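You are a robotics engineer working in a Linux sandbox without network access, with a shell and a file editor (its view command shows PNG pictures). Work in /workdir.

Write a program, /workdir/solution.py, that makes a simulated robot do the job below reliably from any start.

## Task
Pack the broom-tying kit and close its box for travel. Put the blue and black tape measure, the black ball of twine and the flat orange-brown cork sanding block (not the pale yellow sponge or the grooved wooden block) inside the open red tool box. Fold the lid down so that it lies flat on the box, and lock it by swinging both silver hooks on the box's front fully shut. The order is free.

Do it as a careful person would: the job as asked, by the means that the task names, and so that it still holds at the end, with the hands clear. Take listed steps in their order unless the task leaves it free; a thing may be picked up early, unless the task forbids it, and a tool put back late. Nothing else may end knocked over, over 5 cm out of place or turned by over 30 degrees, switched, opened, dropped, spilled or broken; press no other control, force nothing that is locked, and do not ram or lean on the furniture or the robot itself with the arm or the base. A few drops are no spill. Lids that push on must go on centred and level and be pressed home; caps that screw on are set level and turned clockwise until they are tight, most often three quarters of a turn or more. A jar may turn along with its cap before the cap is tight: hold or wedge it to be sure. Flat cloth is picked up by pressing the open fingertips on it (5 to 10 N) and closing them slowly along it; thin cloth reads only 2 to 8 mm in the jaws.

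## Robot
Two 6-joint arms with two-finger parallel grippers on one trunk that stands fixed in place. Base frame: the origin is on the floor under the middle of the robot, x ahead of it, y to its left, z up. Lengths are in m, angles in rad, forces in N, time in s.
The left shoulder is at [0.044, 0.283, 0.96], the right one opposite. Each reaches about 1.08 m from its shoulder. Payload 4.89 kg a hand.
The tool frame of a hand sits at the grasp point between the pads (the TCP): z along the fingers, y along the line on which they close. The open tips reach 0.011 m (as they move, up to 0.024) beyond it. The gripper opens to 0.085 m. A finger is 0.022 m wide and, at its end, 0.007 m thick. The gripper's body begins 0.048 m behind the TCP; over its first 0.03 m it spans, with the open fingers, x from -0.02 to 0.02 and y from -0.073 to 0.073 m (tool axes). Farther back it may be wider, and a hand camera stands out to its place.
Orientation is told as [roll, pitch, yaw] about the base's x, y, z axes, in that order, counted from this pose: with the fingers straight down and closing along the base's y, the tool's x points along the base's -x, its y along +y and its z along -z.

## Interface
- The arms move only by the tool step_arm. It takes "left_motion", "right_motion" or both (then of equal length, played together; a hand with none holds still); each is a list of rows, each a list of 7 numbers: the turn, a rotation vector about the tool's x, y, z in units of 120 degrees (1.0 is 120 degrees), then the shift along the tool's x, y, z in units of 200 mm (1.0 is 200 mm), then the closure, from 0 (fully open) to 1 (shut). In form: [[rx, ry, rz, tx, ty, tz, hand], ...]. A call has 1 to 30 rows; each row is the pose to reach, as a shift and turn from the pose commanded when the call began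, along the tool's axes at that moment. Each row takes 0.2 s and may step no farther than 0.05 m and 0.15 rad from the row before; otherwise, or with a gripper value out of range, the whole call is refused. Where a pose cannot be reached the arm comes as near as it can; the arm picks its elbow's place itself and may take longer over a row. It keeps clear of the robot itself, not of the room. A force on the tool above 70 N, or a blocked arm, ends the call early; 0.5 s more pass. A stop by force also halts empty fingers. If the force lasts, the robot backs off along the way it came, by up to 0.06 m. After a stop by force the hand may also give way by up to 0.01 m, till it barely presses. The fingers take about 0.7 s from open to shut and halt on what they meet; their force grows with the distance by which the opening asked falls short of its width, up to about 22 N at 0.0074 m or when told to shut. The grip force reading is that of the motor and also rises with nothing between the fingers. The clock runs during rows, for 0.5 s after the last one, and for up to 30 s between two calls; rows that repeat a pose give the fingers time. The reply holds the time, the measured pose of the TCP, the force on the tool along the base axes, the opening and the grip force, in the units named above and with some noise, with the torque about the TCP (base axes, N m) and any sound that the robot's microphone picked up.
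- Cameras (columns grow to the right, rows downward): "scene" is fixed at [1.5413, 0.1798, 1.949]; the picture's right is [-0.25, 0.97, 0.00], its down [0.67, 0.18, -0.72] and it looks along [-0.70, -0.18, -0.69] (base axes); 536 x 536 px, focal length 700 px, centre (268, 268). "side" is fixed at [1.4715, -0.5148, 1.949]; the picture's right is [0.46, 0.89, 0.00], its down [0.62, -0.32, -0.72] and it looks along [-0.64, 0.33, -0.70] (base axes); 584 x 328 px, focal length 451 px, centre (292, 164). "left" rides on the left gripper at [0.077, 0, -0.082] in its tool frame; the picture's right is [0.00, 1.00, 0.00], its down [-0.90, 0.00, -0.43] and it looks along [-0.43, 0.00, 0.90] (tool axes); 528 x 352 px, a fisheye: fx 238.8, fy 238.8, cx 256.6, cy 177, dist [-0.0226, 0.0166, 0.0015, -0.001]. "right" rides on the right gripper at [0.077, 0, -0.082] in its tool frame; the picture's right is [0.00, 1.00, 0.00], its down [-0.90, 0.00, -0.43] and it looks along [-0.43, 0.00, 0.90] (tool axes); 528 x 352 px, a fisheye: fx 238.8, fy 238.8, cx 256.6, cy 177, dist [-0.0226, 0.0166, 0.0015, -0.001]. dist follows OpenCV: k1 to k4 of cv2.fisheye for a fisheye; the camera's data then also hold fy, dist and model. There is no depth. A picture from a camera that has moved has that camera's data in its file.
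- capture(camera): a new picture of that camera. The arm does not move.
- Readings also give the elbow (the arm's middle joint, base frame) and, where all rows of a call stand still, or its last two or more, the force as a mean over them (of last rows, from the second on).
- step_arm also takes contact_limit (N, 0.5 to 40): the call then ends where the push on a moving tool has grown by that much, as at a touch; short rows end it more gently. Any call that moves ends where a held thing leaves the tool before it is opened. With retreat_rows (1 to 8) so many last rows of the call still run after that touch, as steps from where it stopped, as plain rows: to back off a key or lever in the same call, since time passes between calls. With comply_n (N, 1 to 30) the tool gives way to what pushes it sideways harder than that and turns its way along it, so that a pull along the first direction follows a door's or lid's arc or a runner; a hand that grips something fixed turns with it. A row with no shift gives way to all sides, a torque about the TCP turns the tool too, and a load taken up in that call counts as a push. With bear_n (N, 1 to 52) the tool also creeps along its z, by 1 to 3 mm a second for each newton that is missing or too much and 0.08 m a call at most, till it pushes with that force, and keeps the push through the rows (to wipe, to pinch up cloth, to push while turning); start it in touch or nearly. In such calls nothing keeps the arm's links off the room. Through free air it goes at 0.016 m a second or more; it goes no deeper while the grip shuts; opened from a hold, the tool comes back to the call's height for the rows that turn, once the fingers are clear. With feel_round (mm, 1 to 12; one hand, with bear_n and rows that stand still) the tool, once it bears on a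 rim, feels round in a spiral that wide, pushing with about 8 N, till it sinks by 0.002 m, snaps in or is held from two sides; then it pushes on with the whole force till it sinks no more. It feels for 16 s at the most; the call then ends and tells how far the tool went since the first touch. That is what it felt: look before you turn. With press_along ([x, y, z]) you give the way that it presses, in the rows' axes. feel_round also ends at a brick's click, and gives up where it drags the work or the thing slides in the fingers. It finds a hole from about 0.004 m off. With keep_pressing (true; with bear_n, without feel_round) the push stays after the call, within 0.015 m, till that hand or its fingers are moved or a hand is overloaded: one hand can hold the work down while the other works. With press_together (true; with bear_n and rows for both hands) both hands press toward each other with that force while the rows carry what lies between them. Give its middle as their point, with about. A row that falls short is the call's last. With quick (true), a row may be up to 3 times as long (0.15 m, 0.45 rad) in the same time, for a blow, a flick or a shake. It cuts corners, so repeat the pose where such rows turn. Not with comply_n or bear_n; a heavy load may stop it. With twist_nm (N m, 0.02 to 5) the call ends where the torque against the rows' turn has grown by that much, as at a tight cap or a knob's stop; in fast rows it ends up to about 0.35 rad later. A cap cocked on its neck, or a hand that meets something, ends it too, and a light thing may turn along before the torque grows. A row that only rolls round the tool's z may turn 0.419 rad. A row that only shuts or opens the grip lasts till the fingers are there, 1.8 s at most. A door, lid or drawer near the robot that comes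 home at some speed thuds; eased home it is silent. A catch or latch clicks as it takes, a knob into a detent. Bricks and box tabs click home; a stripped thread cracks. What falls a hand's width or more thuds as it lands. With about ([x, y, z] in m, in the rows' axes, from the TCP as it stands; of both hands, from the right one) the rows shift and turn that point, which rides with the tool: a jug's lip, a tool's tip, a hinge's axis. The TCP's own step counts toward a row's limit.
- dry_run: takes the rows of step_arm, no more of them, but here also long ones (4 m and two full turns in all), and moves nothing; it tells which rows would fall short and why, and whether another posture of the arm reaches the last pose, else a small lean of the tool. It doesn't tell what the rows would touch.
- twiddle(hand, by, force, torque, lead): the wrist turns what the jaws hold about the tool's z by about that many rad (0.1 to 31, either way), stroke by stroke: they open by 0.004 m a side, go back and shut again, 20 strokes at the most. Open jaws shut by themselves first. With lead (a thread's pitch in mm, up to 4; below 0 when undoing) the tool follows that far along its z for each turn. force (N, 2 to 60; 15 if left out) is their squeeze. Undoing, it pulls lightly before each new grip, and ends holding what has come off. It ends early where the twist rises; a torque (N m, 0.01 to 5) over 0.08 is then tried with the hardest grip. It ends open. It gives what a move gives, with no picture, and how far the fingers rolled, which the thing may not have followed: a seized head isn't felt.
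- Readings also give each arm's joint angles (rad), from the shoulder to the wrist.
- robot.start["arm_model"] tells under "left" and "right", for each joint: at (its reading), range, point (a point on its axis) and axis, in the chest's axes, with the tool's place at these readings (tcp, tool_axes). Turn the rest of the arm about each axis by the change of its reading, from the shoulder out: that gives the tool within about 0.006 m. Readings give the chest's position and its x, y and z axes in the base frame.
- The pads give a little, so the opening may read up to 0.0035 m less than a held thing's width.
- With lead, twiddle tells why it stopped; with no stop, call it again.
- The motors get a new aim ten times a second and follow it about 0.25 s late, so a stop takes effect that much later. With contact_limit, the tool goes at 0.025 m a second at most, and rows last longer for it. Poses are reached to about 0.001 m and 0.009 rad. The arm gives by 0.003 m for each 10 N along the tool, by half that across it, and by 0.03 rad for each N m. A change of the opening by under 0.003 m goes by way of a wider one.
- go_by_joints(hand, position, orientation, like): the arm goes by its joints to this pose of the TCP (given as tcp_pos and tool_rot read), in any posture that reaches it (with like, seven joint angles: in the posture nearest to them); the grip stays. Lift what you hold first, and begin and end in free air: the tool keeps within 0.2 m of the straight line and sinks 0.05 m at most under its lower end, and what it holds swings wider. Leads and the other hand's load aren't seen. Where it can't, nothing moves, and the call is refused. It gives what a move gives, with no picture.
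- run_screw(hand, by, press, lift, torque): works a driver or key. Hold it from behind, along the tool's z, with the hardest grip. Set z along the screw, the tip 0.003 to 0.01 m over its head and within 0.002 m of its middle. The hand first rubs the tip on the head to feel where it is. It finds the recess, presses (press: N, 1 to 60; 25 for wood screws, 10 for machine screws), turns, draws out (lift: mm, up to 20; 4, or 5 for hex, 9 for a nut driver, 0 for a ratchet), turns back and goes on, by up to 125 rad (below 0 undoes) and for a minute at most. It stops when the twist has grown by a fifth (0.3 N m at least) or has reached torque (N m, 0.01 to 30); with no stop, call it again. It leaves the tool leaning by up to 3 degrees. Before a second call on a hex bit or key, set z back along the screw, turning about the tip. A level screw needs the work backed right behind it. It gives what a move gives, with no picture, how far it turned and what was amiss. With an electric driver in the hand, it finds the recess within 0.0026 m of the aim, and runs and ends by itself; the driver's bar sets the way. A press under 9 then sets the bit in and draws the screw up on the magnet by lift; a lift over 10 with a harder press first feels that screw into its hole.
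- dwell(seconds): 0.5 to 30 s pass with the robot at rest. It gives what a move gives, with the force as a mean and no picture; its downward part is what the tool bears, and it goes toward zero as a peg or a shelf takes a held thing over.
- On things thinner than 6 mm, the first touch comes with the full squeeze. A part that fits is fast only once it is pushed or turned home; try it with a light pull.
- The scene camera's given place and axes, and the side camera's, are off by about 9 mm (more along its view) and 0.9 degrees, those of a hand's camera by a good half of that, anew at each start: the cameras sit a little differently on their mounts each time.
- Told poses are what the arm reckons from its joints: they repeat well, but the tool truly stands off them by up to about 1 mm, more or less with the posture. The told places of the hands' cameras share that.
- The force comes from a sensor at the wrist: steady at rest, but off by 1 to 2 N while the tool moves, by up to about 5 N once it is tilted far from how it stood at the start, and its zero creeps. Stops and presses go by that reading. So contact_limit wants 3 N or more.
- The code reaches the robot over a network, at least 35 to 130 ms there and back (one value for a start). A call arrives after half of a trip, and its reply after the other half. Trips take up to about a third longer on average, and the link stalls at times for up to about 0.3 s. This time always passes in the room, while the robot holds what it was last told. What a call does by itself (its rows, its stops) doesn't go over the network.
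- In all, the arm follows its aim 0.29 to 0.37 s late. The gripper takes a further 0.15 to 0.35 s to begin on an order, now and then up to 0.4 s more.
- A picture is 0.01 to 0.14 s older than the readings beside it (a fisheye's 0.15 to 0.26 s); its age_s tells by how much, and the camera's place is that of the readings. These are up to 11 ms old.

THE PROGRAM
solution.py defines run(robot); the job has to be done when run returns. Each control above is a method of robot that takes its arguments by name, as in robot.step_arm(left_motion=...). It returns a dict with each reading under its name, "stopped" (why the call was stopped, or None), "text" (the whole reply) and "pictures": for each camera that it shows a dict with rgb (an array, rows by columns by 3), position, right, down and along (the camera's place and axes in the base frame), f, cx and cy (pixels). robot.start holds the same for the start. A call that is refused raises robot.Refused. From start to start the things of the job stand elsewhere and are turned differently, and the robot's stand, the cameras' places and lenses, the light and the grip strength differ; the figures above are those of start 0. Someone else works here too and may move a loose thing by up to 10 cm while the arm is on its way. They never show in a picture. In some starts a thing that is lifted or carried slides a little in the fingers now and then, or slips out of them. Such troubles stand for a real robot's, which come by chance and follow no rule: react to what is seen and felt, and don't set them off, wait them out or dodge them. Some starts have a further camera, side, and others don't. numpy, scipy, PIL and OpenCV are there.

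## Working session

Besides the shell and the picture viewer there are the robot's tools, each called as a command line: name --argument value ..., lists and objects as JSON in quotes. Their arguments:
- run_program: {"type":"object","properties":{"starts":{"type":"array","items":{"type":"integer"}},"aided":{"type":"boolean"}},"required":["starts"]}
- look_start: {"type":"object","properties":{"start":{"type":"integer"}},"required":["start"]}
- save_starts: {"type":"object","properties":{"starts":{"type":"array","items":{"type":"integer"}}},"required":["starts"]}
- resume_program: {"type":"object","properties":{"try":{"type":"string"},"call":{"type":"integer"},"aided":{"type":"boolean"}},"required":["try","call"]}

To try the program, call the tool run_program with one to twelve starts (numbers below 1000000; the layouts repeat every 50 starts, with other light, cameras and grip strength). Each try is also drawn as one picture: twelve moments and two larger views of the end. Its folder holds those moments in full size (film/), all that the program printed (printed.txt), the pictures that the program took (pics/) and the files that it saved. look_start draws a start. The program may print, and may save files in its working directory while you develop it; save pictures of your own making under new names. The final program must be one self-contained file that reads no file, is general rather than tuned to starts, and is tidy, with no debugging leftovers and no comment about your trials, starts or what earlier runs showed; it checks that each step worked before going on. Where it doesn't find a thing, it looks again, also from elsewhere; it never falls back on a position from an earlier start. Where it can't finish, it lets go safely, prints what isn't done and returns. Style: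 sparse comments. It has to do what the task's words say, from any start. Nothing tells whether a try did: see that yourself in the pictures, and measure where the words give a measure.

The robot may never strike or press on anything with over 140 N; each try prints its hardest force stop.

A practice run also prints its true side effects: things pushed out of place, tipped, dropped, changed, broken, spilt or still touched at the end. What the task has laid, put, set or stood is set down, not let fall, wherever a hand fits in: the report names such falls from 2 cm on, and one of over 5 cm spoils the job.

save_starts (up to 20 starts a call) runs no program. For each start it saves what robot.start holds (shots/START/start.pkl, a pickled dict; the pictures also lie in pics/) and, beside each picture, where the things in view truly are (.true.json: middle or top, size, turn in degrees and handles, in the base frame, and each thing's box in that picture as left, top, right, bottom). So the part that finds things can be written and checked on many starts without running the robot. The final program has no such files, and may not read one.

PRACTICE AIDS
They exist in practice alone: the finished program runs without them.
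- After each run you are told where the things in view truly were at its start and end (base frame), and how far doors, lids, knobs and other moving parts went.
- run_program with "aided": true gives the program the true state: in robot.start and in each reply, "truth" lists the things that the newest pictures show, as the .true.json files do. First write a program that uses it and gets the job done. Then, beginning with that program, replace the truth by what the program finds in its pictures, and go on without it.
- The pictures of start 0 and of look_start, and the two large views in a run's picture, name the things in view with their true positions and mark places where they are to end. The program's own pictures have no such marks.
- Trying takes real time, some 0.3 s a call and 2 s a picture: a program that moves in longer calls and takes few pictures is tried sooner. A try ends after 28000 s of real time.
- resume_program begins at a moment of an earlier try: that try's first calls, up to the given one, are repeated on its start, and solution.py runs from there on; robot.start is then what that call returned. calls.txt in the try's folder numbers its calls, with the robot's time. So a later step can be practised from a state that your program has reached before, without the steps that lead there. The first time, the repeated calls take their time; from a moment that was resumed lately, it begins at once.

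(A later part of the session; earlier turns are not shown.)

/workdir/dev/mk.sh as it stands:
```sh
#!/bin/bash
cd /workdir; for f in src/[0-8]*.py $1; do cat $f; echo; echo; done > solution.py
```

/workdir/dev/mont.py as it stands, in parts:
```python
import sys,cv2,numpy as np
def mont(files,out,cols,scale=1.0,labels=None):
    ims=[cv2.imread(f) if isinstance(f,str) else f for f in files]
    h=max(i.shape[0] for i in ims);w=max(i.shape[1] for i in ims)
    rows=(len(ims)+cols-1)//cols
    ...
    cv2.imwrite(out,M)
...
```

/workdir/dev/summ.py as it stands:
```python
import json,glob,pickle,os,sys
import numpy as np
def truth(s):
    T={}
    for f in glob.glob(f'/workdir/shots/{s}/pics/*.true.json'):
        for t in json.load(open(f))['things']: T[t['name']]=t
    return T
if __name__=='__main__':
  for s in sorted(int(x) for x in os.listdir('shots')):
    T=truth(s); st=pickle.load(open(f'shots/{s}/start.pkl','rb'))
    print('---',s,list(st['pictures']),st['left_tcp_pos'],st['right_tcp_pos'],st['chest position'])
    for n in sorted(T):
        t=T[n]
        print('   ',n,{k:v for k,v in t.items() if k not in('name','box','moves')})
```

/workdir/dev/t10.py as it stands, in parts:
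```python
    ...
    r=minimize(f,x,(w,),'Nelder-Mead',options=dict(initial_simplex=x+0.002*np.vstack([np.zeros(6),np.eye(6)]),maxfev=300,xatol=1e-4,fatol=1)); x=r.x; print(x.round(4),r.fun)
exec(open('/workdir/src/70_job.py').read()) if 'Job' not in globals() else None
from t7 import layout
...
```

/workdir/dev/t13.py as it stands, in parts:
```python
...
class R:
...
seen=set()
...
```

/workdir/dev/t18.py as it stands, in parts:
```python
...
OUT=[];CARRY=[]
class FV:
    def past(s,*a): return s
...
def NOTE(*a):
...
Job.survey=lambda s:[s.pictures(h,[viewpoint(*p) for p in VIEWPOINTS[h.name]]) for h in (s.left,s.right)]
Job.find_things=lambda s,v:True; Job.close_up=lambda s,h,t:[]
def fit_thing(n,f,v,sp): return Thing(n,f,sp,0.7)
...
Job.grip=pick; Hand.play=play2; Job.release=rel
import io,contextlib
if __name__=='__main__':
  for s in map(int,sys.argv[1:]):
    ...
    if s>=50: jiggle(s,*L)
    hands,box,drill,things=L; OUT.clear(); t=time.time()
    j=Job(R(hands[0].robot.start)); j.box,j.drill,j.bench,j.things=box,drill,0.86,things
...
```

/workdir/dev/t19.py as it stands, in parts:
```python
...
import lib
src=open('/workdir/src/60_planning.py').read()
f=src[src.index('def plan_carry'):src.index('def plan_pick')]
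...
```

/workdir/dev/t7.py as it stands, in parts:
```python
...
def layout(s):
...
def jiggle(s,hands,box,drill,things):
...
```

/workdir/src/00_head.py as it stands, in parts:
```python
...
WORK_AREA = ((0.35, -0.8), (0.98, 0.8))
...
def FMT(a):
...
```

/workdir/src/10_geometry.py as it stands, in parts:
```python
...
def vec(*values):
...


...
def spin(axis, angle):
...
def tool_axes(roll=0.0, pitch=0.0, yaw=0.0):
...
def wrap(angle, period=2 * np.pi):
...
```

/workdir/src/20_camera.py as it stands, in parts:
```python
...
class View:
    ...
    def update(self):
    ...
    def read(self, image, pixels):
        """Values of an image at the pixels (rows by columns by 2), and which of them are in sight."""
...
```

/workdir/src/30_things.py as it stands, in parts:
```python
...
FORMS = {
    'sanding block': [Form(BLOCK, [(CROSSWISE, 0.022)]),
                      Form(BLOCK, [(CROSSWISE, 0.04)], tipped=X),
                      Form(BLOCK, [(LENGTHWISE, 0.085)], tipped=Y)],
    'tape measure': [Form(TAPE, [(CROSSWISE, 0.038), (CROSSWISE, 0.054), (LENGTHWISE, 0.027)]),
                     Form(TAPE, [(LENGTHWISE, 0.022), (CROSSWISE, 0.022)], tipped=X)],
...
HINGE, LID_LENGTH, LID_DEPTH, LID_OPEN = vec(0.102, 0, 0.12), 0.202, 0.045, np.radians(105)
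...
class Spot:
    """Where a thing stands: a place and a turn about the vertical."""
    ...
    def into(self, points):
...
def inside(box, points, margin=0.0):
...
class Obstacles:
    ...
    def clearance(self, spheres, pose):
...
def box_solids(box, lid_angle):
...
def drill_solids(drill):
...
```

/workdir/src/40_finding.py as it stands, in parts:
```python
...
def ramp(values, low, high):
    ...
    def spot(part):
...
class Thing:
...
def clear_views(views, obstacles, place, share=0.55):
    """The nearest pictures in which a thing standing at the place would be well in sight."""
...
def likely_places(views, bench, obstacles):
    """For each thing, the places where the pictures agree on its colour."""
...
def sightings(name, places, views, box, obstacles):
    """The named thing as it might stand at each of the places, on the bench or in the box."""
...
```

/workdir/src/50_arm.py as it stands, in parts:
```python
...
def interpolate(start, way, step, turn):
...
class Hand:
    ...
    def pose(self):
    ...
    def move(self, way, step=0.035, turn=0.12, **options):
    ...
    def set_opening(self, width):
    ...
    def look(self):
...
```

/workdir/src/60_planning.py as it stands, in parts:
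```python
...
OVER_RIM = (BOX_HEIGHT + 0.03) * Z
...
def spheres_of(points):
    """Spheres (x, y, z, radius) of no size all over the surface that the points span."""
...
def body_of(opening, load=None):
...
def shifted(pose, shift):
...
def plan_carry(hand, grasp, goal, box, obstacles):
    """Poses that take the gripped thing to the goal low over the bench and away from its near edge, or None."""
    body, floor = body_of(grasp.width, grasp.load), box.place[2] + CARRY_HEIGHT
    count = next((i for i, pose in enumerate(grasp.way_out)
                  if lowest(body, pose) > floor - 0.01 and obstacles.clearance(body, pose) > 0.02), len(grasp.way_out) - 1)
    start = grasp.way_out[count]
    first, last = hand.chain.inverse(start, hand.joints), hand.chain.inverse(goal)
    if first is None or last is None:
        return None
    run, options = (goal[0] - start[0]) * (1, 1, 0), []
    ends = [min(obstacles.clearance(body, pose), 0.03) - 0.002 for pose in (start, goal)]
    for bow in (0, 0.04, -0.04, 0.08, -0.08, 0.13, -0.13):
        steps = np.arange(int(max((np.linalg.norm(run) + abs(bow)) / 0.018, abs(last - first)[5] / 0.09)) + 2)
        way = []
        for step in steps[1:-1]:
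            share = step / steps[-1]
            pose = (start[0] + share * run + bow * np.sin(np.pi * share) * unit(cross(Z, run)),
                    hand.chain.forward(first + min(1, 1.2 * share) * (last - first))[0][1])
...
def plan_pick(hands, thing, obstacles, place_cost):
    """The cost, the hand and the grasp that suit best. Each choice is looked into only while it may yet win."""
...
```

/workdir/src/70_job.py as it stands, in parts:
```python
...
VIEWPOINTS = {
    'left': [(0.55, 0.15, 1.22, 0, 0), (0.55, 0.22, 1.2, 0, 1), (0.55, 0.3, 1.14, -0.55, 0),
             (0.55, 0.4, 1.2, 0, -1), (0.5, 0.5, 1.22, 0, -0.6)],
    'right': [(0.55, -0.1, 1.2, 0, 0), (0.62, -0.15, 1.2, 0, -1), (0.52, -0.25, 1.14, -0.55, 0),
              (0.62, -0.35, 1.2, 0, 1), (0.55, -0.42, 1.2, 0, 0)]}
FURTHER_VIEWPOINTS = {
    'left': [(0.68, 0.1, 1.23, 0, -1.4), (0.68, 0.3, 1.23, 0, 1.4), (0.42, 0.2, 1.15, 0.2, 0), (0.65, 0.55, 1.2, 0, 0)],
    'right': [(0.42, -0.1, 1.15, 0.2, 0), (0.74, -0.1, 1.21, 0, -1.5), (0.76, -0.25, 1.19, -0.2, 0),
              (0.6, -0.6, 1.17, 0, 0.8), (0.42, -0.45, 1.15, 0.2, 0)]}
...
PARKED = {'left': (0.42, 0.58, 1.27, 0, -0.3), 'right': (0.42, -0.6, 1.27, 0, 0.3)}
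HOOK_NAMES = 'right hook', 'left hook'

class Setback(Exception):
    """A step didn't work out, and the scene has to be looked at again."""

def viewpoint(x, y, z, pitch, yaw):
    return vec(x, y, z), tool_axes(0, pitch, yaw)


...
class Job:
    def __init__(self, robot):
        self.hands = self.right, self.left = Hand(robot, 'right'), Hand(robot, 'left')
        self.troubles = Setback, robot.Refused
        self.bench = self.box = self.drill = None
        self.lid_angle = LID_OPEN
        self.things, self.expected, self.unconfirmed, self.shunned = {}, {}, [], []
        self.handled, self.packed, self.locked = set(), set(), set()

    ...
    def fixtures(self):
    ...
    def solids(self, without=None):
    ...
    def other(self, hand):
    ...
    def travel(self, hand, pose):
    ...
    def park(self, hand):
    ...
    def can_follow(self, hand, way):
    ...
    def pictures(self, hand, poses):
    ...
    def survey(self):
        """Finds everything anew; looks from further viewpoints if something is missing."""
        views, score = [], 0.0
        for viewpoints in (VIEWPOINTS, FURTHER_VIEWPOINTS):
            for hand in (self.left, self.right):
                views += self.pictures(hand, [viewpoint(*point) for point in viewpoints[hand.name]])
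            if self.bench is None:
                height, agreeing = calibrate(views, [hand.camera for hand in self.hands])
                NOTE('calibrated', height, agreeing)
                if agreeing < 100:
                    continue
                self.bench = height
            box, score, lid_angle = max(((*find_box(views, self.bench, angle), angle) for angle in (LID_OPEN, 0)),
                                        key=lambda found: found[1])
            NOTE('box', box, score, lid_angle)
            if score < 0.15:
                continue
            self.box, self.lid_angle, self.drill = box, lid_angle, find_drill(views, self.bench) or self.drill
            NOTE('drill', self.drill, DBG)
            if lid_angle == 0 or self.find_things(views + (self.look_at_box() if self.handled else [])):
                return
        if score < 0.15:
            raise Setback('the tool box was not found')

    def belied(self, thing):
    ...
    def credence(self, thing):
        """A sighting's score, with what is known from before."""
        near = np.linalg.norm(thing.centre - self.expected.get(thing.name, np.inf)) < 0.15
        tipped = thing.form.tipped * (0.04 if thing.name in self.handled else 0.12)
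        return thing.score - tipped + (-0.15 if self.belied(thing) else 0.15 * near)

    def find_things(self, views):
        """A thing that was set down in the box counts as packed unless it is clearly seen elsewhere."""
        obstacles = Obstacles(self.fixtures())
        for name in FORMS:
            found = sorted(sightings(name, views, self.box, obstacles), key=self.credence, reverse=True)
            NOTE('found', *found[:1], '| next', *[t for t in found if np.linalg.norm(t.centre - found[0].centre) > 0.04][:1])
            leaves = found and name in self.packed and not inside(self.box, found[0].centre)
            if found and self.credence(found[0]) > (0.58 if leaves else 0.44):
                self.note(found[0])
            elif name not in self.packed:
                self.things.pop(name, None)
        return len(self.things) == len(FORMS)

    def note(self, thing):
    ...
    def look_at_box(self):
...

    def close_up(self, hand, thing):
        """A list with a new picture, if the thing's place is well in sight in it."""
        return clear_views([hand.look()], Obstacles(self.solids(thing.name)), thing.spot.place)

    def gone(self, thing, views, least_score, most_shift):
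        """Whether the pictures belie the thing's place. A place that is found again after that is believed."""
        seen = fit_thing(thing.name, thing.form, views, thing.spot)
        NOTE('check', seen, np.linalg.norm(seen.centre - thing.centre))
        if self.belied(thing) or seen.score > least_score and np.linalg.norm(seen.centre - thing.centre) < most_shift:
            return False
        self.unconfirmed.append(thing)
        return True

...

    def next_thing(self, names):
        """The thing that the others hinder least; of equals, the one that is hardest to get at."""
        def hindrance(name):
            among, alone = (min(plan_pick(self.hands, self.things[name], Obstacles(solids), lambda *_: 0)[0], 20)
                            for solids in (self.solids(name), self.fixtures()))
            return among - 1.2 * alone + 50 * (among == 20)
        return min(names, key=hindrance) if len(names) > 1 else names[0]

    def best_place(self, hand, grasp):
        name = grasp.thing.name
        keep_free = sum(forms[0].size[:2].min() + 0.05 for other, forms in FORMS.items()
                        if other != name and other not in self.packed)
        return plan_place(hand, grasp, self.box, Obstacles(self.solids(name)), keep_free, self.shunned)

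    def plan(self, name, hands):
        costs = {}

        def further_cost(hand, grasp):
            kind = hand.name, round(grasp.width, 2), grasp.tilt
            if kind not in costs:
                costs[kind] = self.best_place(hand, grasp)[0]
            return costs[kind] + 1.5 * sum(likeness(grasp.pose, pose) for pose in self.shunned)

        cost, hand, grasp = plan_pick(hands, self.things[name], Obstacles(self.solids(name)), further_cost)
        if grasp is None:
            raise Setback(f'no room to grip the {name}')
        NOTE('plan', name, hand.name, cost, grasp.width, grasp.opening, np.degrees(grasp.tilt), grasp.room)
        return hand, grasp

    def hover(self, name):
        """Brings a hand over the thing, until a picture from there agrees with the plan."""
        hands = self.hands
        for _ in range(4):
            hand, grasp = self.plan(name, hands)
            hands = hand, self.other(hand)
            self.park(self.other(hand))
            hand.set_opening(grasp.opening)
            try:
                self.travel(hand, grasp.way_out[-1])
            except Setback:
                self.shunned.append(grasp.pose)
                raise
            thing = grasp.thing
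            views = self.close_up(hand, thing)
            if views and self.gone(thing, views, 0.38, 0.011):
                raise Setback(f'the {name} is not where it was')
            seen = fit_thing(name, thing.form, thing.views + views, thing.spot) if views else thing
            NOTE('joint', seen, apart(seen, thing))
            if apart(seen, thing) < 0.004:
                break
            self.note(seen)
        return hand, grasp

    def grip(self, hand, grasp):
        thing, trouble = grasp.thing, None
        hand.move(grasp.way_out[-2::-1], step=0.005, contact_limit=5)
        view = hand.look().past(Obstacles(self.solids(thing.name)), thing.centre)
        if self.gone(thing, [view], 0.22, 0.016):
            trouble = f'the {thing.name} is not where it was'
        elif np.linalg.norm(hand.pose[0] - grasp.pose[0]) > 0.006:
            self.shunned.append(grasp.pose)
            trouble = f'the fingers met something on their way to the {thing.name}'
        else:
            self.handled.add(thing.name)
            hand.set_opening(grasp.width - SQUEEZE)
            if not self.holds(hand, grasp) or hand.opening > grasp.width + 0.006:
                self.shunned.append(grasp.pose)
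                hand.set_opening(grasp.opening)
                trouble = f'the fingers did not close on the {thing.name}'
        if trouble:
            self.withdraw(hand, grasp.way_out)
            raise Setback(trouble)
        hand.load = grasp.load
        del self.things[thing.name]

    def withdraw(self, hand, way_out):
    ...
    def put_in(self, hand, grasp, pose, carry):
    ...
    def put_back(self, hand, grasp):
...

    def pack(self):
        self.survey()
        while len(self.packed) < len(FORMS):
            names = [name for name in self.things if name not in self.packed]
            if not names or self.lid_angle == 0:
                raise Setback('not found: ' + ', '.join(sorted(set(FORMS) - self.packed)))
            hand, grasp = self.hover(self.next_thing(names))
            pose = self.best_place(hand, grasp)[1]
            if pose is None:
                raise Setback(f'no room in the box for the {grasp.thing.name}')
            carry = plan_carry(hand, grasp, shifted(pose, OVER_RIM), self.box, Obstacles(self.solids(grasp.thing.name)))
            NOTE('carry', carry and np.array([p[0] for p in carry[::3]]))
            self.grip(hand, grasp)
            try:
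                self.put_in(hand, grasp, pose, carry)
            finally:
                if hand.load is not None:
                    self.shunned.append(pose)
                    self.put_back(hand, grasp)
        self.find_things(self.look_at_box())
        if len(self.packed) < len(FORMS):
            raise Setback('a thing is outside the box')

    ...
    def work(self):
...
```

```bash
cd /workdir; python - <<'EOF'
p='src/70_job.py'; s=open(p).read()
def rep(a,b,n=1):
    global s
    assert s.count(a)>=1,a
    s=s.replace(a,b)
rep('''        """A sighting's score, with what is known from before."""
        near = np.linalg.norm(thing.centre - self.expected.get(thing.name, np.inf)) < 0.15
        tipped = thing.form.tipped * (0.04 if thing.name in self.handled else 0.12)
        return thing.score - tipped + (-0.15 if self.belied(thing) else 0.15 * near)
''','''        """A sighting's score, weighed with how the thing stood and where it was last known to be."""
        score = thing.score - thing.form.tipped * (0.04 if thing.name in self.handled else 0.12)
        if thing.name in self.expected and not self.belied(thing):
            score += 0.15 - 0.25 * ramp(np.linalg.norm(thing.centre - self.expected[thing.name]), 0.12, 0.6)
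        return score
''')
rep('''        for name in FORMS:
            found = sorted(sightings(name, views, self.box, obstacles), key=self.credence, reverse=True)
''','''        for name, places in likely_places(views, self.bench, obstacles).items():
            found = sorted(sightings(name, places, views, self.box, obstacles),
                           key=lambda thing: 0.15 * self.belied(thing) - self.credence(thing))
''')
rep('''    def close_up(self, hand, thing):
        """A list with a new picture, if the thing's place is well in sight in it."""
        return clear_views([hand.look()], Obstacles(self.solids(thing.name)), thing.spot.place)

    def gone(self, thing, views, least_score, most_shift):
        """Whether the pictures belie the thing's place. A place that is found again after that is believed."""
        seen''','''    def close_up(self, hand, thing, share=0.55):
        """A list with a new picture, if that share of the thing's place is in sight in it."""
        return clear_views([hand.look()], Obstacles(self.solids(thing.name)), thing.spot.place, share)

    def gone(self, thing, views, least_score):
        """Whether the pictures belie the thing's place. A place that is found again after that is believed."""
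        if not views or self.belied(thing):
            return False
        seen''')
rep("if self.belied(thing) or seen.score > least_score and np.linalg.norm(seen.centre - thing.centre) < most_shift:","if seen.score > least_score and np.linalg.norm(seen.centre - thing.centre) < 0.017:")
rep("if views and self.gone(thing, views, 0.38, 0.011):","if self.gone(thing, views, 0.38):")
rep("""        view = hand.look().past(Obstacles(self.solids(thing.name)), thing.centre)
        if self.gone(thing, [view], 0.22, 0.016):""","""        if self.gone(thing, self.close_up(hand, thing, 0.25), 0.22):""")
rep("""        for viewpoints in (VIEWPOINTS, FURTHER_VIEWPOINTS):
            for hand in (self.left, self.right):
                views += self.pictures(hand, [viewpoint(*point) for point in viewpoints[hand.name]])
""","""        for viewpoints, scatter in ((VIEWPOINTS, 0), (FURTHER_VIEWPOINTS, vec(0.04, 0.04, 0, 0.08, 0.25))):
            for hand in (self.left, self.right):
                points = [point + scatter * self.chance.uniform(-1, 1, 5) for point in viewpoints[hand.name]]
                views += self.pictures(hand, [viewpoint(*point) for point in points])
""")
rep("""        self.troubles = Setback, robot.Refused
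""","""        self.troubles, self.chance = (Setback, robot.Refused), np.random.default_rng(0)
""")
rep("""        if grasp is None:
            raise Setback(f'no room to grip the {name}')
        NOTE('plan', name, hand.name, cost, grasp.width, grasp.opening, np.degrees(grasp.tilt), grasp.room)
        return hand, grasp
""","""        if grasp: NOTE('plan', name, hand.name, cost, grasp.width, grasp.opening, np.degrees(grasp.tilt), grasp.room)
        return hand, grasp

    def make_room(self, thing):
        \"\"\"Draws a thing that is hemmed in toward the open, with the shut fingertips on its top.\"\"\"
        drags = drag_choices(thing, Obstacles(self.solids(thing.name)))
        for way, hand in ((way, hand) for way in drags for hand in self.hands):
            if self.can_follow(hand, way):
                self.park(self.other(hand))
                hand.set_opening(0)
                self.travel(hand, way[0])
                hand.move([shifted(way[1], -0.006 * Z)], step=0.003, contact_limit=4)
                if np.linalg.norm(hand.pose[0] - way[1][0]) < 0.012:
                    self.handled.add(thing.name)
                    hand.move([shifted(hand.pose, way[2][0] - way[1][0])], step=0.004, bear_n=6)
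                hand.move(way[-1:], step=0.015)
                return
""")
rep("""            hand, grasp = self.plan(name, hands)
""","""            hand, grasp = self.plan(name, hands)
            if grasp is None:
                self.make_room(self.things[name])
                raise Setback(f'no room to grip the {name}')
""")
open(p,'w').write(s)
p='src/60_planning.py'; s=open(p).read()
s+='''

def drag_choices(thing, obstacles):
    """Yields ways (above, on top, drawn aside, above) for the shut fingers, those that gain most room first."""
    fingers, cargo = body_of(0), spheres_of(thing.points)

    def room(shift):
        return obstacles.clearance(cargo, (shift, np.eye(3)))

    headings = np.arange(16) * np.pi / 8
    for shift in sorted((spin(Z, heading) @ X * 0.045 for heading in headings), key=room, reverse=True):
        if room(shift) < room(0 * shift) + 0.01 or room(shift / 3) < room(0 * shift) or shift[0] < -0.01 < BENCH_NEAR - thing.centre[0]:
            continue
        for tilt, yaw in itertools.product((0, 0.25, -0.25, 0.5, -0.5), wrap(headings[::2])):
            axes = tool_axes(0, tilt, yaw)
            top = thing.spot.place + thing.form.size[2] * Z - 0.024 * axes[:, 2], axes
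            way = [shifted(top, step) for step in (-0.1 * axes[:, 2], 0 * shift, shift, shift - 0.1 * axes[:, 2])]
            if all(obstacles.clearance(fingers, pose) > 0.006 for pose in interpolate(way[0], way, 0.015, 1)):
                yield way
'''
s=s.replace("or shift[0] < -0.01 < BENCH_NEAR - thing.centre[0]:","or nears_edge(shift):").replace("""    headings = np.arange(16) * np.pi / 8
    for shift in sorted""","""    def nears_edge(shift):
        return thing.centre[0] + shift[0] < min(thing.centre[0] - 0.005, WORK_AREA[0][0] + 0.1)

    headings = np.arange(16) * np.pi / 8
    for shift in sorted""")
open(p,'w').write(s)
p='dev/t18.py'; s=open(p).read()
s=s.replace("Job.close_up=lambda s,h,t:[]","""Job.close_up=lambda s,h,t,k=0:[]
_mr=Job.make_room
def mr(s,t):
    P=[]; pl=Hand.play
    def rec(h,poses,**o):
        if 'bear_n' in o: P.append(poses[-1][0]-h.pose[0])
        return pl(h,poses,**o)
    Hand.play=rec
    try: _mr(s,t)
    finally: Hand.play=pl
    OUT.append(f'DRAG{np.round(P,3).tolist()}')
    if P: s.note(Thing(t.name,t.form,Spot(*(t.spot.place+P[0])[:2],t.spot.yaw,0.86)))
Job.make_room=mr""")
open(p,'w').write(s)
EOF
cd dev; export OMP_NUM_THREADS=1 OPENBLAS_NUM_THREADS=1; python t18.py 50 62 3; sed -n '/def jiggle/,/^if /p' t7.py
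```

```text
50 ball:r,r72 c42/0.5/0.20 tape:r,r18 c30/0.7/0.20 DRAG[[-0.042, -0.017, 0.0]] !!no room to grip the sanding block sand:r,r15 c21/0.7/0.19 14
62 tape:r,r55 c24/0.6/0.20 ball:r,r27 c33/0.5/0.19 DRAG[[-0.032, -0.032, 0.0]] !!no room to grip the sanding block DRAG[[-0.032, -0.032, 0.0]] !!no room to grip the sanding block DRAG[[-0.032, -0.032, 0.0]] !!no room to grip the sanding block DRAG[] !!no room to grip the sanding block Not done: the sanding block is not in the box; the lid is not down; the right hook is not shut; the left hook is not shut 121
3 tape:r,r20 c30/0.8/0.19 sand:r,r44 c45/0.9/0.20 ball:r,r99 c60/0.4/0.19 10
def jiggle(s,hands,box,drill,things):
    rng=np.random.default_rng(s); fixed=box_solids(box,LID_OPEN)+drill_solids(drill)+[Solid(box.out(BOX_BODY),box.axes)]
    for n,t in list(things.items()):
        for _ in range(50):
            a=rng.uniform(0,7); p=t.spot.place+rng.uniform(0.04,0.1)*vec(np.cos(a),np.sin(a),0); u=Thing(n,t.form,Spot(p[0],p[1],t.spot.yaw+rng.uniform(-.5,.5),0.86))
            if Obstacles(fixed+[v.solid for k,v in things.items() if k!=n]).clearance(spheres_of(u.points),(np.zeros(3),np.eye(3)))>0.02 and p[0]>box.place[0]-0.24 and p[0]<box.place[0]+0.11: things[n]=u; break
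if __name__=='__main__':
```

```bash
cd /workdir/dev; export OMP_NUM_THREADS=1 OPENBLAS_NUM_THREADS=1; python - <<'EOF'
from t18 import *
L=layout(12); jiggle(62,*L); hands,box,drill,things=L
print(FMT(box),FMT(drill),FMT(things['sanding block']))
t=things['sanding block']; ob=Obstacles(box_solids(box,LID_OPEN)+drill_solids(drill))
for k in range(4):
    sp=Spot(*(t.spot.place[:2]-0.032*k),t.spot.yaw,0.86); u=Thing(t.name,t.form,sp)
    print(FMT(u),ob.clearance(spheres_of(u.points),(np.zeros(3),np.eye(3))),plan_pick(hands,u,ob,lambda *a:0)[0])
for a in range(8):
    sh=spin(Z,a*np.pi/4)@X*0.045
    sp=Spot(*(t.spot.place+sh)[:2],t.spot.yaw,0.86); u=Thing(t.name,t.form,sp)
    print(a,FMT(u),ob.clearance(spheres_of(u.points),(np.zeros(3),np.eye(3))),plan_pick(hands,u,ob,lambda *a:0)[0])
EOF
```

```text
(0.7000,0.1000,0.0) (0.7640,-0.4300,82.0) sand/f0 (0.5513,-0.2615,180.1) s=0.00
sand/f0 (0.5513,-0.2615,180.1) s=0.00 0.1304432451725006 0.018292057995556006
sand/f0 (0.5193,-0.2935,180.1) s=0.00 0.16149616241455078 0.022245552815127696
sand/f0 (0.4873,-0.3255,180.1) s=0.00 0.18873119354248047 0.02688463180454794
sand/f0 (0.4553,-0.3575,180.1) s=0.00 0.21596622467041016 0.032370139105564535
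0 sand/f0 (0.5963,-0.2615,180.1) s=0.00 0.10535645484924316 0.01854012402131809
1 sand/f0 (0.5831,-0.2297,180.1) s=0.00 0.09862344712018967 0.01491381451926998
2 sand/f0 (0.5513,-0.2165,180.1) s=0.00 0.08544325083494186 0.01298287359697141
3 sand/f0 (0.5195,-0.2297,180.1) s=0.00 0.09862344712018967 0.014063218616890992
4 sand/f0 (0.5063,-0.2615,180.1) s=0.00 0.1304432451725006 0.017994291356243308
5 sand/f0 (0.5195,-0.2933,180.1) s=0.00 0.16134274005889893 0.022221505045544876
6 sand/f0 (0.5513,-0.3065,180.1) s=0.00 0.12799829244613647 0.023781311156352472
7 sand/f0 (0.5831,-0.2933,180.1) s=0.00 0.09832245111465454 0.0221051239664377
```

```bash
cd /workdir/dev; export OMP_NUM_THREADS=1 OPENBLAS_NUM_THREADS=1; python - <<'EOF'
from t18 import *
import lib
L=layout(12); jiggle(62,*L); hands,box,drill,things=L
for t in things.values(): print(FMT(t))
j=Job(R(hands[0].robot.start)); j.box,j.drill,j.bench,j.things=box,drill,0.86,things
def stop(s,t): raise KeyError
Job.make_room=stop
with contextlib.redirect_stdout(io.StringIO()) as f:
    try: j.work()
    except KeyError: pass
print(OUT)
for t in j.things.values(): print(FMT(t), box.into(t.points).min(0).round(3), box.into(t.points).max(0).round(3))
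EOF
```

```text
sand/f0 (0.5513,-0.2615,180.1) s=0.00
tape/f0 (0.4719,-0.0527,38.6) s=0.00
ball/f0 (0.5668,-0.3756,18.1) s=0.00
['tape:r,r55', 'c24/0.6/0.20', 'ball:r,r27', 'c33/0.5/0.19']
sand/f0 (0.5513,-0.2615,180.1) s=0.00 [-0.204 -0.393  0.   ] [-0.094 -0.33   0.03 ]
tape/f0 (0.7000,0.1800,67.5) s=0.00 [-0.029  0.041  0.004] [0.029 0.119 0.071]
ball/f0 (0.7000,0.0600,67.5) s=0.00 [-0.038 -0.078  0.004] [ 0.038 -0.002  0.074]
```

```bash
cd /workdir; python - <<'EOF'
p='src/70_job.py'; s=open(p).read()
def rep(a,b):
    global s
    assert s.count(a)==1,(s.count(a),a)
    s=s.replace(a,b)
rep('''def viewpoint(x''','''class NoRoom(Setback):
    """There is no way to grip a thing, or no place for it in the box."""


def viewpoint(x''')
rep("HOOK_NAMES = ","ROOM_NEEDED = {'sanding block': 0.13, 'tape measure': 0.085, 'ball of twine': 0.12}\nHOOK_NAMES = ")
rep('''    def next_thing(self, names):
        """The thing that the others hinder least; of equals, the one that is hardest to get at."""
        def hindrance(name):
            among, alone = (min(plan_pick(self.hands, self.things[name], Obstacles(solids), lambda *_: 0)[0], 20)
                            for solids in (self.solids(name), self.fixtures()))
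''','''    def pick_cost(self, name, solids):
        return plan_pick(self.hands, self.things[name], Obstacles(solids), lambda *_: 0)[0]

    def next_thing(self, names):
        """The thing that the others hinder least; of equals, the one that is hardest to get at."""
        def hindrance(name):
            among, alone = (min(self.pick_cost(name, solids), 20) for solids in (self.solids(name), self.fixtures()))
''')
rep('''        keep_free = sum(forms[0].size[:2].min() + 0.05 for other, forms in FORMS.items()
                        if other != name and other not in self.packed)
''','''        keep_free = sum(ROOM_NEEDED[other] for other in FORMS if other != name and other not in self.packed)
''')
rep("""        if grasp: NOTE('plan'""","""        if grasp is None:
            raise NoRoom(f'no room for the {name}')
        NOTE('plan'""")
rep("""            if grasp is None:
                self.make_room(self.things[name])
                raise Setback(f'no room to grip the {name}')
""","")
a=s.index("    def make_room(self, thing):"); b=s.index("    def hover(")
drag=s[a:b].replace("def make_room","def drag"); s=s[:a]+s[b:]
a=s.index("    def pack(self):"); b=s.index("        self.find_things(self.look_at_box())")
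s=s[:a]+'''    def stow(self, name):
        hand, grasp = self.hover(name)
        pose = self.best_place(hand, grasp)[1]
        if pose is None:
            raise NoRoom(f'no room for the {name}')
        carry = plan_carry(hand, grasp, shifted(pose, OVER_RIM), self.box, Obstacles(self.solids(name)))
        NOTE('carry', carry and np.array([p[0] for p in carry[::3]]))
        self.grip(hand, grasp)
        try:
            self.put_in(hand, grasp, pose, carry)
        finally:
            if hand.load is not None:
                self.shunned.append(pose)
                self.put_back(hand, grasp)

'''+drag+'''    def make_room(self, name):
        """Frees the thing if it can't be gripped; else moves a packed thing further into the box."""
        if self.pick_cost(name, self.solids(name)) == np.inf:
            self.drag(self.things[name])
        elif self.packed:
            self.stow(min(self.packed, key=lambda other: self.things[other].centre[1]))

    def pack(self):
        self.survey()
        while len(self.packed) < len(FORMS):
            names = [name for name in self.things if name not in self.packed]
            if not names or self.lid_angle == 0:
                raise Setback('not found: ' + ', '.join(sorted(set(FORMS) - self.packed)))
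            name = self.next_thing(names)
            try:
                self.stow(name)
            except NoRoom:
                self.make_room(name)
                raise
'''+s[b:]
rep("""        del self.things[thing.name]
""","""        self.packed.discard(thing.name)
        del self.things[thing.name]
""")
open(p,'w').write(s)
p='src/60_planning.py'; s=open(p).read()
rep("run, options = (goal[0] - start[0]) * (1, 1, 0), []","run, options = (goal[0] - start[0] + 1e-6) * (1, 1, 0), []")
open(p,'w').write(s)
p='dev/t18.py'; s=open(p).read()
s=s.replace("Job.make_room","Job.drag")
s=s.replace("    hands,box,drill,things=L; OUT","    if os.environ.get('NEED'): ROOM_NEEDED.update({k:0.001 for k in ROOM_NEEDED}); lib.plan_place=(lambda f:lambda h,g,b,o,k,s:f(h,g,b,o,0.13 if inside(b,g.thing.centre) else 0,s))(PP)\n    hands,box,drill,things=L; OUT").replace("import io,contextlib","import io,contextlib\nPP=plan_place")
open(p,'w').write(s)
EOF
cd dev; export OMP_NUM_THREADS=1 OPENBLAS_NUM_THREADS=1; (python t18.py 50 62 $(seq 0 2 39) > a.txt & python t18.py $(seq 1 2 39) > b.txt; wait); grep -E '!!|Not' a.txt b.txt; grep -c NOCARRY a.txt b.txt; head -2 a.txt; NEED=1 python t18.py 2 4 5 20
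```

```text
a.txt:50 ball:r,r72 c42/0.5/0.20 tape:r,r18 c30/0.7/0.20 DRAG[[-0.042, -0.017, 0.0]] !!no room for the sanding block sand:r,r15 c21/0.7/0.19 19
a.txt:5
b.txt:4
50 ball:r,r72 c42/0.5/0.20 tape:r,r18 c30/0.7/0.20 DRAG[[-0.042, -0.017, 0.0]] !!no room for the sanding block sand:r,r15 c21/0.7/0.19 19
62 tape:r,r62 c30/0.4/0.20 ball:r,r40 c36/0.5/0.19 sand:r,r88 c27/0.6/0.18 8
2 sand:r,r26 c27/0.4/0.19 tape:r,r71 c33/0.6/0.20 ball:r,r99 c51/0.3/0.19 10
4 tape:r,r39 c33/0.5/0.19 sand:r,r79 c36/0.8/0.19 ball:r,r25 c33/0.4/0.19 10
5 sand:r,r9 c42/0.9/0.19 tape:r,r38 c21/0.7/0.19 ball:r,r68 c42/0.6/0.19 11
20 sand:r,r25 NOCARRY ball:r,r99 c39/0.3/0.19 tape:l,r99 c42/0.6/0.19 12
```

```bash
cd /workdir; ls runs | tail -3; grep -n "def " src/70_job.py | sed -n 1,60p | cut -c1-90; cd dev; export OMP_NUM_THREADS=1 OPENBLAS_NUM_THREADS=1; ( (timeout 560 python t18.py $(seq 51 2 89) $(seq 101 2 139) > a.txt & timeout 560 python t18.py $(seq 52 2 89) $(seq 100 2 139) > b.txt; wait) ); wc -l a.txt b.txt; grep -hE '!!|Not' a.txt b.txt | cut -c1-330
```

```text
013_start20
013_start22
013_start23
27:def viewpoint(x, y, z, pitch, yaw):
31:def likeness(a, b):
38:def lid_pose(box, degrees, side, depth=0.019, gap=0.0):
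47:def hook_pose(box, pivot, slope, degrees, back=0.0):
55:    def __init__(self, robot):
65:    def fixtures(self):
68:    def solids(self, without=None):
71:    def other(self, hand):
74:    def travel(self, hand, pose):
85:    def park(self, hand):
90:    def can_follow(self, hand, way):
97:    def pictures(self, hand, poses):
113:    def survey(self):
138:    def belied(self, thing):
142:    def credence(self, thing):
149:    def find_things(self, views):
163:    def note(self, thing):
167:    def check_box(self, views, lid_angles):
176:    def look_at_box(self):
182:    def close_up(self, hand, thing, share=0.55):
186:    def gone(self, thing, views, least_score):
199:    def pick_cost(self, name, solids):
202:    def next_thing(self, names):
204:        def hindrance(name):
209:    def best_place(self, hand, grasp):
214:    def plan(self, name, hands):
217:        def further_cost(hand, grasp):
229:    def hover(self, name):
253:    def grip(self, hand, grasp):
275:    def withdraw(self, hand, way_out):
279:    def holds(self, hand, grasp):
282:    def check_hold(self, hand, grasp, way_out):
293:    def rise(self, hand):
299:    def lower(self, hand, pose):
308:    def release(self, hand, way_out):
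313:    def put_in(self, hand, grasp, pose, carry):
340:    def put_back(self, hand, grasp):
349:    def let_go(self):
358:    def stow(self, name):
373:    def drag(self, thing):
388:    def make_room(self, name):
395:    def pack(self):
413:    def close_lid(self):
432:    def shut_hook(self, pivot):
455:    def lock(self):
467:    def undone(self):
472:    def attempt(self, again):
483:    def work(self):
499:def run(robot):
  40 a.txt
  39 b.txt
  79 total
136 tape:r,r11 c36/0.5/0.20 sand:r,r47 c30/0.7/0.18 !!the right hand was stopped on its way sand:r,r39 c36/0.8/0.19 ball:l,r99 c42/0.6/0.19    IKFAIL right [0.75  0.13  1.039] 23
```

```bash
cd /workdir; cat > dev/force.py <<'EOF'
_stow=Job.stow
_done=set()
def stow(self,name):
    if name=='sanding block' and 'drag' not in _done:
        _done.add('drag'); NOTE('FORCED drag',self.things[name]); self.drag(self.things[name]); raise Setback('forced drag')
    if len(self.packed)==1 and 'restow' not in _done:
        _done.add('restow'); NOTE('FORCED restow'); _stow(self,next(iter(self.packed)))
    _stow(self,name)
Job.stow=stow
EOF
dev/mk.sh dev/force.py
```

```text
(no output)
```

run_program --starts '[24,25,26,27]'

```text
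start 24: the program ran to its end; ended at 530 s after 181 calls; force stops 0; side effects: none; picture: runs/014_start24/film.png
truly, at the start (base frame, m): tape measure middle [0.483, -0.028, 0.893], turned 106.0 degrees; tool box middle [0.652, 0.15, 0.922], turned -90.0 degrees; ball of twine middle [0.661, -0.127, 0.895], turned 39.0 degrees; sanding block middle [0.534, -0.128, 0.875], turned 169.0 degrees; tool box lid middle [0.814, 0.15, 1.07], turned to 105.0 degrees (shut 0.0, open 105.0); left tool box latch middle [0.542, 0.242, 0.955], turned to 60.0 degrees (shut 0.0, open 60.0); right tool box latch middle [0.542, 0.002, 0.955], turned to 60.0 degrees (shut 0.0, open 60.0)
truly, at the end (base frame, m): tape measure middle [0.651, 0.111, 0.897], turned 179.0 degrees; tool box middle [0.652, 0.15, 0.922], turned -90.0 degrees; ball of twine middle [0.651, 0.208, 0.899], turned 113.0 degrees; sanding block middle [0.666, 0.03, 0.879], turned 158.0 degrees; tool box lid middle [0.649, 0.15, 1.017], turned to -0.0 degrees (shut 0.0, open 105.0); left tool box latch middle [0.542, 0.265, 0.974], turned to 0.0 degrees (shut 0.0, open 60.0); right tool box latch middle [0.542, 0.025, 0.974], turned to 0.0 degrees (shut 0.0, open 60.0); drill direction switch middle [0.709, -0.379, 1.024], slid to 0.005 (shut -0.005, open 0.005); cordless drill middle [0.714, -0.38, 0.998], turned 82.0 degrees
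truly, parts that move: tool box lid turns from 0 (shut) to 105 (open) degrees: 105 at the start, -0 to 105 on the way, -0 at the end; left tool box latch turns from 0 (shut) to 60 (open) degrees: 60 at the start, -0 to 60 on the way, 0 at the end; right tool box latch turns from 0 (shut) to 60 (open) degrees: 60 at the start, -0 to 60 on the way, 0 at the end; drill direction switch slides from -5 (shut) to 5 (open) mm: 5 at the start, 5 to 5 on the way, 5 at the end; drill trigger slides from 0 (shut) to 8 (open) mm: -0 at the start, -0 to -0 on the way, -0 at the end; drill chuck turns from 0 (shut) to 360 (open) degrees: 0 at the start, 0 to 0 on the way, 0 at the end; drill battery release latch turns from 0 (shut) to 14 (open) degrees: -0 at the start, -0 to -0 on the way, -0 at the end; broom head bristles turns from 0 (shut) to 28 (open) degrees: 0.1 at the start, 0.1 to 0.1 on the way, 0.1 at the end
Setback: forced drag
Done: packed, closed and locked.

start 25: the program ran to its end; ended at 533 s after 184 calls; force stops 0; side effects: none; picture: runs/014_start25/film.png
truly, at the start (base frame, m): tape measure middle [0.783, -0.159, 0.893], turned 160.0 degrees; tool box middle [0.752, 0.15, 0.922], turned -90.0 degrees; ball of twine middle [0.781, -0.243, 0.895], turned 176.0 degrees; sanding block middle [0.656, -0.177, 0.875], turned 13.0 degrees; tool box lid middle [0.914, 0.15, 1.07], turned to 105.0 degrees (shut 0.0, open 105.0); left tool box latch middle [0.642, 0.242, 0.955], turned to 60.0 degrees (shut 0.0, open 60.0); right tool box latch middle [0.642, 0.002, 0.955], turned to 60.0 degrees (shut 0.0, open 60.0); drill chuck middle [0.827, -0.281, 1.058], turned to 0.0 degrees (shut 0.0, open 360.0)
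truly, at the end (base frame, m): tape measure middle [0.751, 0.033, 0.897], turned 90.0 degrees; tool box middle [0.752, 0.15, 0.922], turned -90.0 degrees; ball of twine middle [0.751, 0.13, 0.899], turned -22.0 degrees; sanding block middle [0.749, 0.248, 0.879], turned 90.0 degrees; tool box lid middle [0.75, 0.15, 1.017], turned to -0.0 degrees (shut 0.0, open 105.0); left tool box latch middle [0.643, 0.265, 0.974], turned to 0.0 degrees (shut 0.0, open 60.0); right tool box latch middle [0.642, 0.025, 0.974], turned to 0.0 degrees (shut 0.0, open 60.0)
truly, parts that move: tool box lid turns from 0 (shut) to 105 (open) degrees: 105 at the start, -0 to 105 on the way, -0 at the end; left tool box latch turns from 0 (shut) to 60 (open) degrees: 60 at the start, 0 to 60 on the way, 0 at the end; right tool box latch turns from 0 (shut) to 60 (open) degrees: 60 at the start, -0 to 60 on the way, 0 at the end; drill chuck turns from 0 (shut) to 360 (open) degrees: 0 at the start, 0 to 0 on the way, 0 at the end; drill direction switch slides from -5 (shut) to 5 (open) mm: 5 at the start, 5 to 5 on the way, 5 at the end; drill battery release latch turns from 0 (shut) to 14 (open) degrees: -0 at the start, -0 to -0 on the way, -0 at the end; drill trigger slides from 0 (shut) to 8 (open) mm: -0 at the start, -0 to -0 on the way, -0 at the end
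Setback: forced drag
Done: packed, closed and locked.

start 26: the program ran to its end; ended at 2364 s after 774 calls; force stops 0; side effects: sanding block on the floor; picture: runs/014_start26/film.png
truly, at the start (base frame, m): tape measure middle [0.714, -0.236, 0.893], turned 158.0 degrees; tool box middle [0.652, 0.15, 0.922], turned -90.0 degrees; ball of twine middle [0.492, -0.265, 0.895], turned 171.0 degrees; sanding block middle [0.445, -0.122, 0.875], turned -22.0 degrees; tool box lid middle [0.814, 0.15, 1.07], turned to 105.0 degrees (shut 0.0, open 105.0); left tool box latch middle [0.542, 0.242, 0.955], turned to 60.0 degrees (shut 0.0, open 60.0); right tool box latch middle [0.542, 0.002, 0.955], turned to 60.0 degrees (shut 0.0, open 60.0); drill chuck middle [0.727, -0.281, 1.058], turned to 0.0 degrees (shut 0.0, open 360.0)
truly, at the end (base frame, m): tape measure middle [0.652, 0.248, 0.898], turned 90.0 degrees; tool box middle [0.652, 0.15, 0.922], turned -90.0 degrees; ball of twine middle [0.653, 0.153, 0.899], turned 179.0 degrees; sanding block middle [0.39, -0.326, 0.015], turned 105.0 degrees; tool box lid middle [0.814, 0.15, 1.07], turned to 105.0 degrees (shut 0.0, open 105.0); left tool box latch middle [0.542, 0.242, 0.955], turned to 60.0 degrees (shut 0.0, open 60.0); right tool box latch middle [0.542, 0.002, 0.955], turned to 60.0 degrees (shut 0.0, open 60.0); drill direction switch middle [0.709, -0.379, 1.024], slid to 0.005 (shut -0.005, open 0.005); cordless drill middle [0.714, -0.38, 0.998], turned 82.0 degrees
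truly, parts that move: tool box lid turns from 0 (shut) to 105 (open) degrees: 105 at the start, 105 to 105 on the way, 105 at the end; left tool box latch turns from 0 (shut) to 60 (open) degrees: 60 at the start, 60 to 60 on the way, 60 at the end; right tool box latch turns from 0 (shut) to 60 (open) degrees: 60 at the start, 60 to 60 on the way, 60 at the end; drill chuck turns from 0 (shut) to 360 (open) degrees: 0 at the start, 0 to 0 on the way, 0 at the end; drill direction switch slides from -5 (shut) to 5 (open) mm: 5 at the start, 5 to 5 on the way, 5 at the end; drill trigger slides from 0 (shut) to 8 (open) mm: -0 at the start, -0 to -0 on the way, -0 at the end; drill battery release latch turns from 0 (shut) to 14 (open) degrees: -0 at the start, -0 to -0 on the way, -0 at the end; broom head bristles turns from 0 (shut) to 28 (open) degrees: 0.1 at the start, 0.1 to 0.1 on the way, 0.1 at the end
Setback: the tape measure slipped out of the fingers
Setback: not found: sanding block
Setback: not found: sanding block
Setback: not found: sanding block
Setback: not found: sanding block
Setback: not found: sanding block
Setback: not found: sanding block
Setback: not found: sanding block
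Setback: not found: sanding block
Setback: not found: sanding block
Setback: not found: sanding block
Setback: not found: sanding block
Not done: the sanding block is not in the box; the lid is not down; the right hook is not shut; the left hook is not shut

start 27: the program ran to its end; ended at 2391 s after 798 calls; force stops 0; side effects: tape measure on the floor; picture: runs/014_start27/film.png
truly, at the start (base frame, m): tape measure middle [0.722, -0.361, 0.893], turned 125.0 degrees; tool box middle [0.759, 0.16, 0.922], turned -92.0 degrees; ball of twine middle [0.578, -0.493, 0.895], turned 19.0 degrees; sanding block middle [0.674, -0.222, 0.875], turned -83.0 degrees; tool box lid middle [0.921, 0.154, 1.07], turned to 105.0 degrees (shut 0.0, open 105.0); left tool box latch middle [0.653, 0.256, 0.955], turned to 60.0 degrees (shut 0.0, open 60.0); right tool box latch middle [0.644, 0.016, 0.955], turned to 60.0 degrees (shut 0.0, open 60.0)
truly, at the end (base frame, m): tape measure middle [0.276, -0.038, 0.016], turned 37.0 degrees; tool box middle [0.759, 0.16, 0.922], turned -92.0 degrees; ball of twine middle [0.758, 0.119, 0.899], turned -164.0 degrees; sanding block middle [0.76, 0.258, 0.879], turned 88.0 degrees; tool box lid middle [0.921, 0.154, 1.07], turned to 105.0 degrees (shut 0.0, open 105.0); left tool box latch middle [0.653, 0.256, 0.955], turned to 60.0 degrees (shut 0.0, open 60.0); right tool box latch middle [0.644, 0.016, 0.955], turned to 60.0 degrees (shut 0.0, open 60.0)
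truly, parts that move: tool box lid turns from 0 (shut) to 105 (open) degrees: 105 at the start, 105 to 105 on the way, 105 at the end; left tool box latch turns from 0 (shut) to 60 (open) degrees: 60 at the start, 60 to 60 on the way, 60 at the end; right tool box latch turns from 0 (shut) to 60 (open) degrees: 60 at the start, 60 to 60 on the way, 60 at the end; drill chuck turns from 0 (shut) to 360 (open) degrees: 0 at the start, 0 to 0 on the way, 0 at the end; drill trigger slides from 0 (shut) to 8 (open) mm: -0 at the start, -0 to -0 on the way, -0 at the end; drill battery release latch turns from 0 (shut) to 14 (open) degrees: -0 at the start, -0 to -0 on the way, -0 at the end; drill direction switch slides from -5 (shut) to 5 (open) mm: 5 at the start, 5 to 5 on the way, 5 at the end
Setback: the tape measure slipped out of the fingers
Setback: forced drag
Setback: the ball of twine is not where it was
Setback: not found: tape measure
Setback: not found: tape measure
Setback: not found: tape measure
Setback: not found: tape measure
Setback: not found: tape measure
Setback: not found: tape measure
Setback: not found: tape measure
Setback: not found: tape measure
Setback: not found: tape measure
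Not done: the tape measure is not in the box; the lid is not down; the right hook is not shut; the left hook is not shut
```

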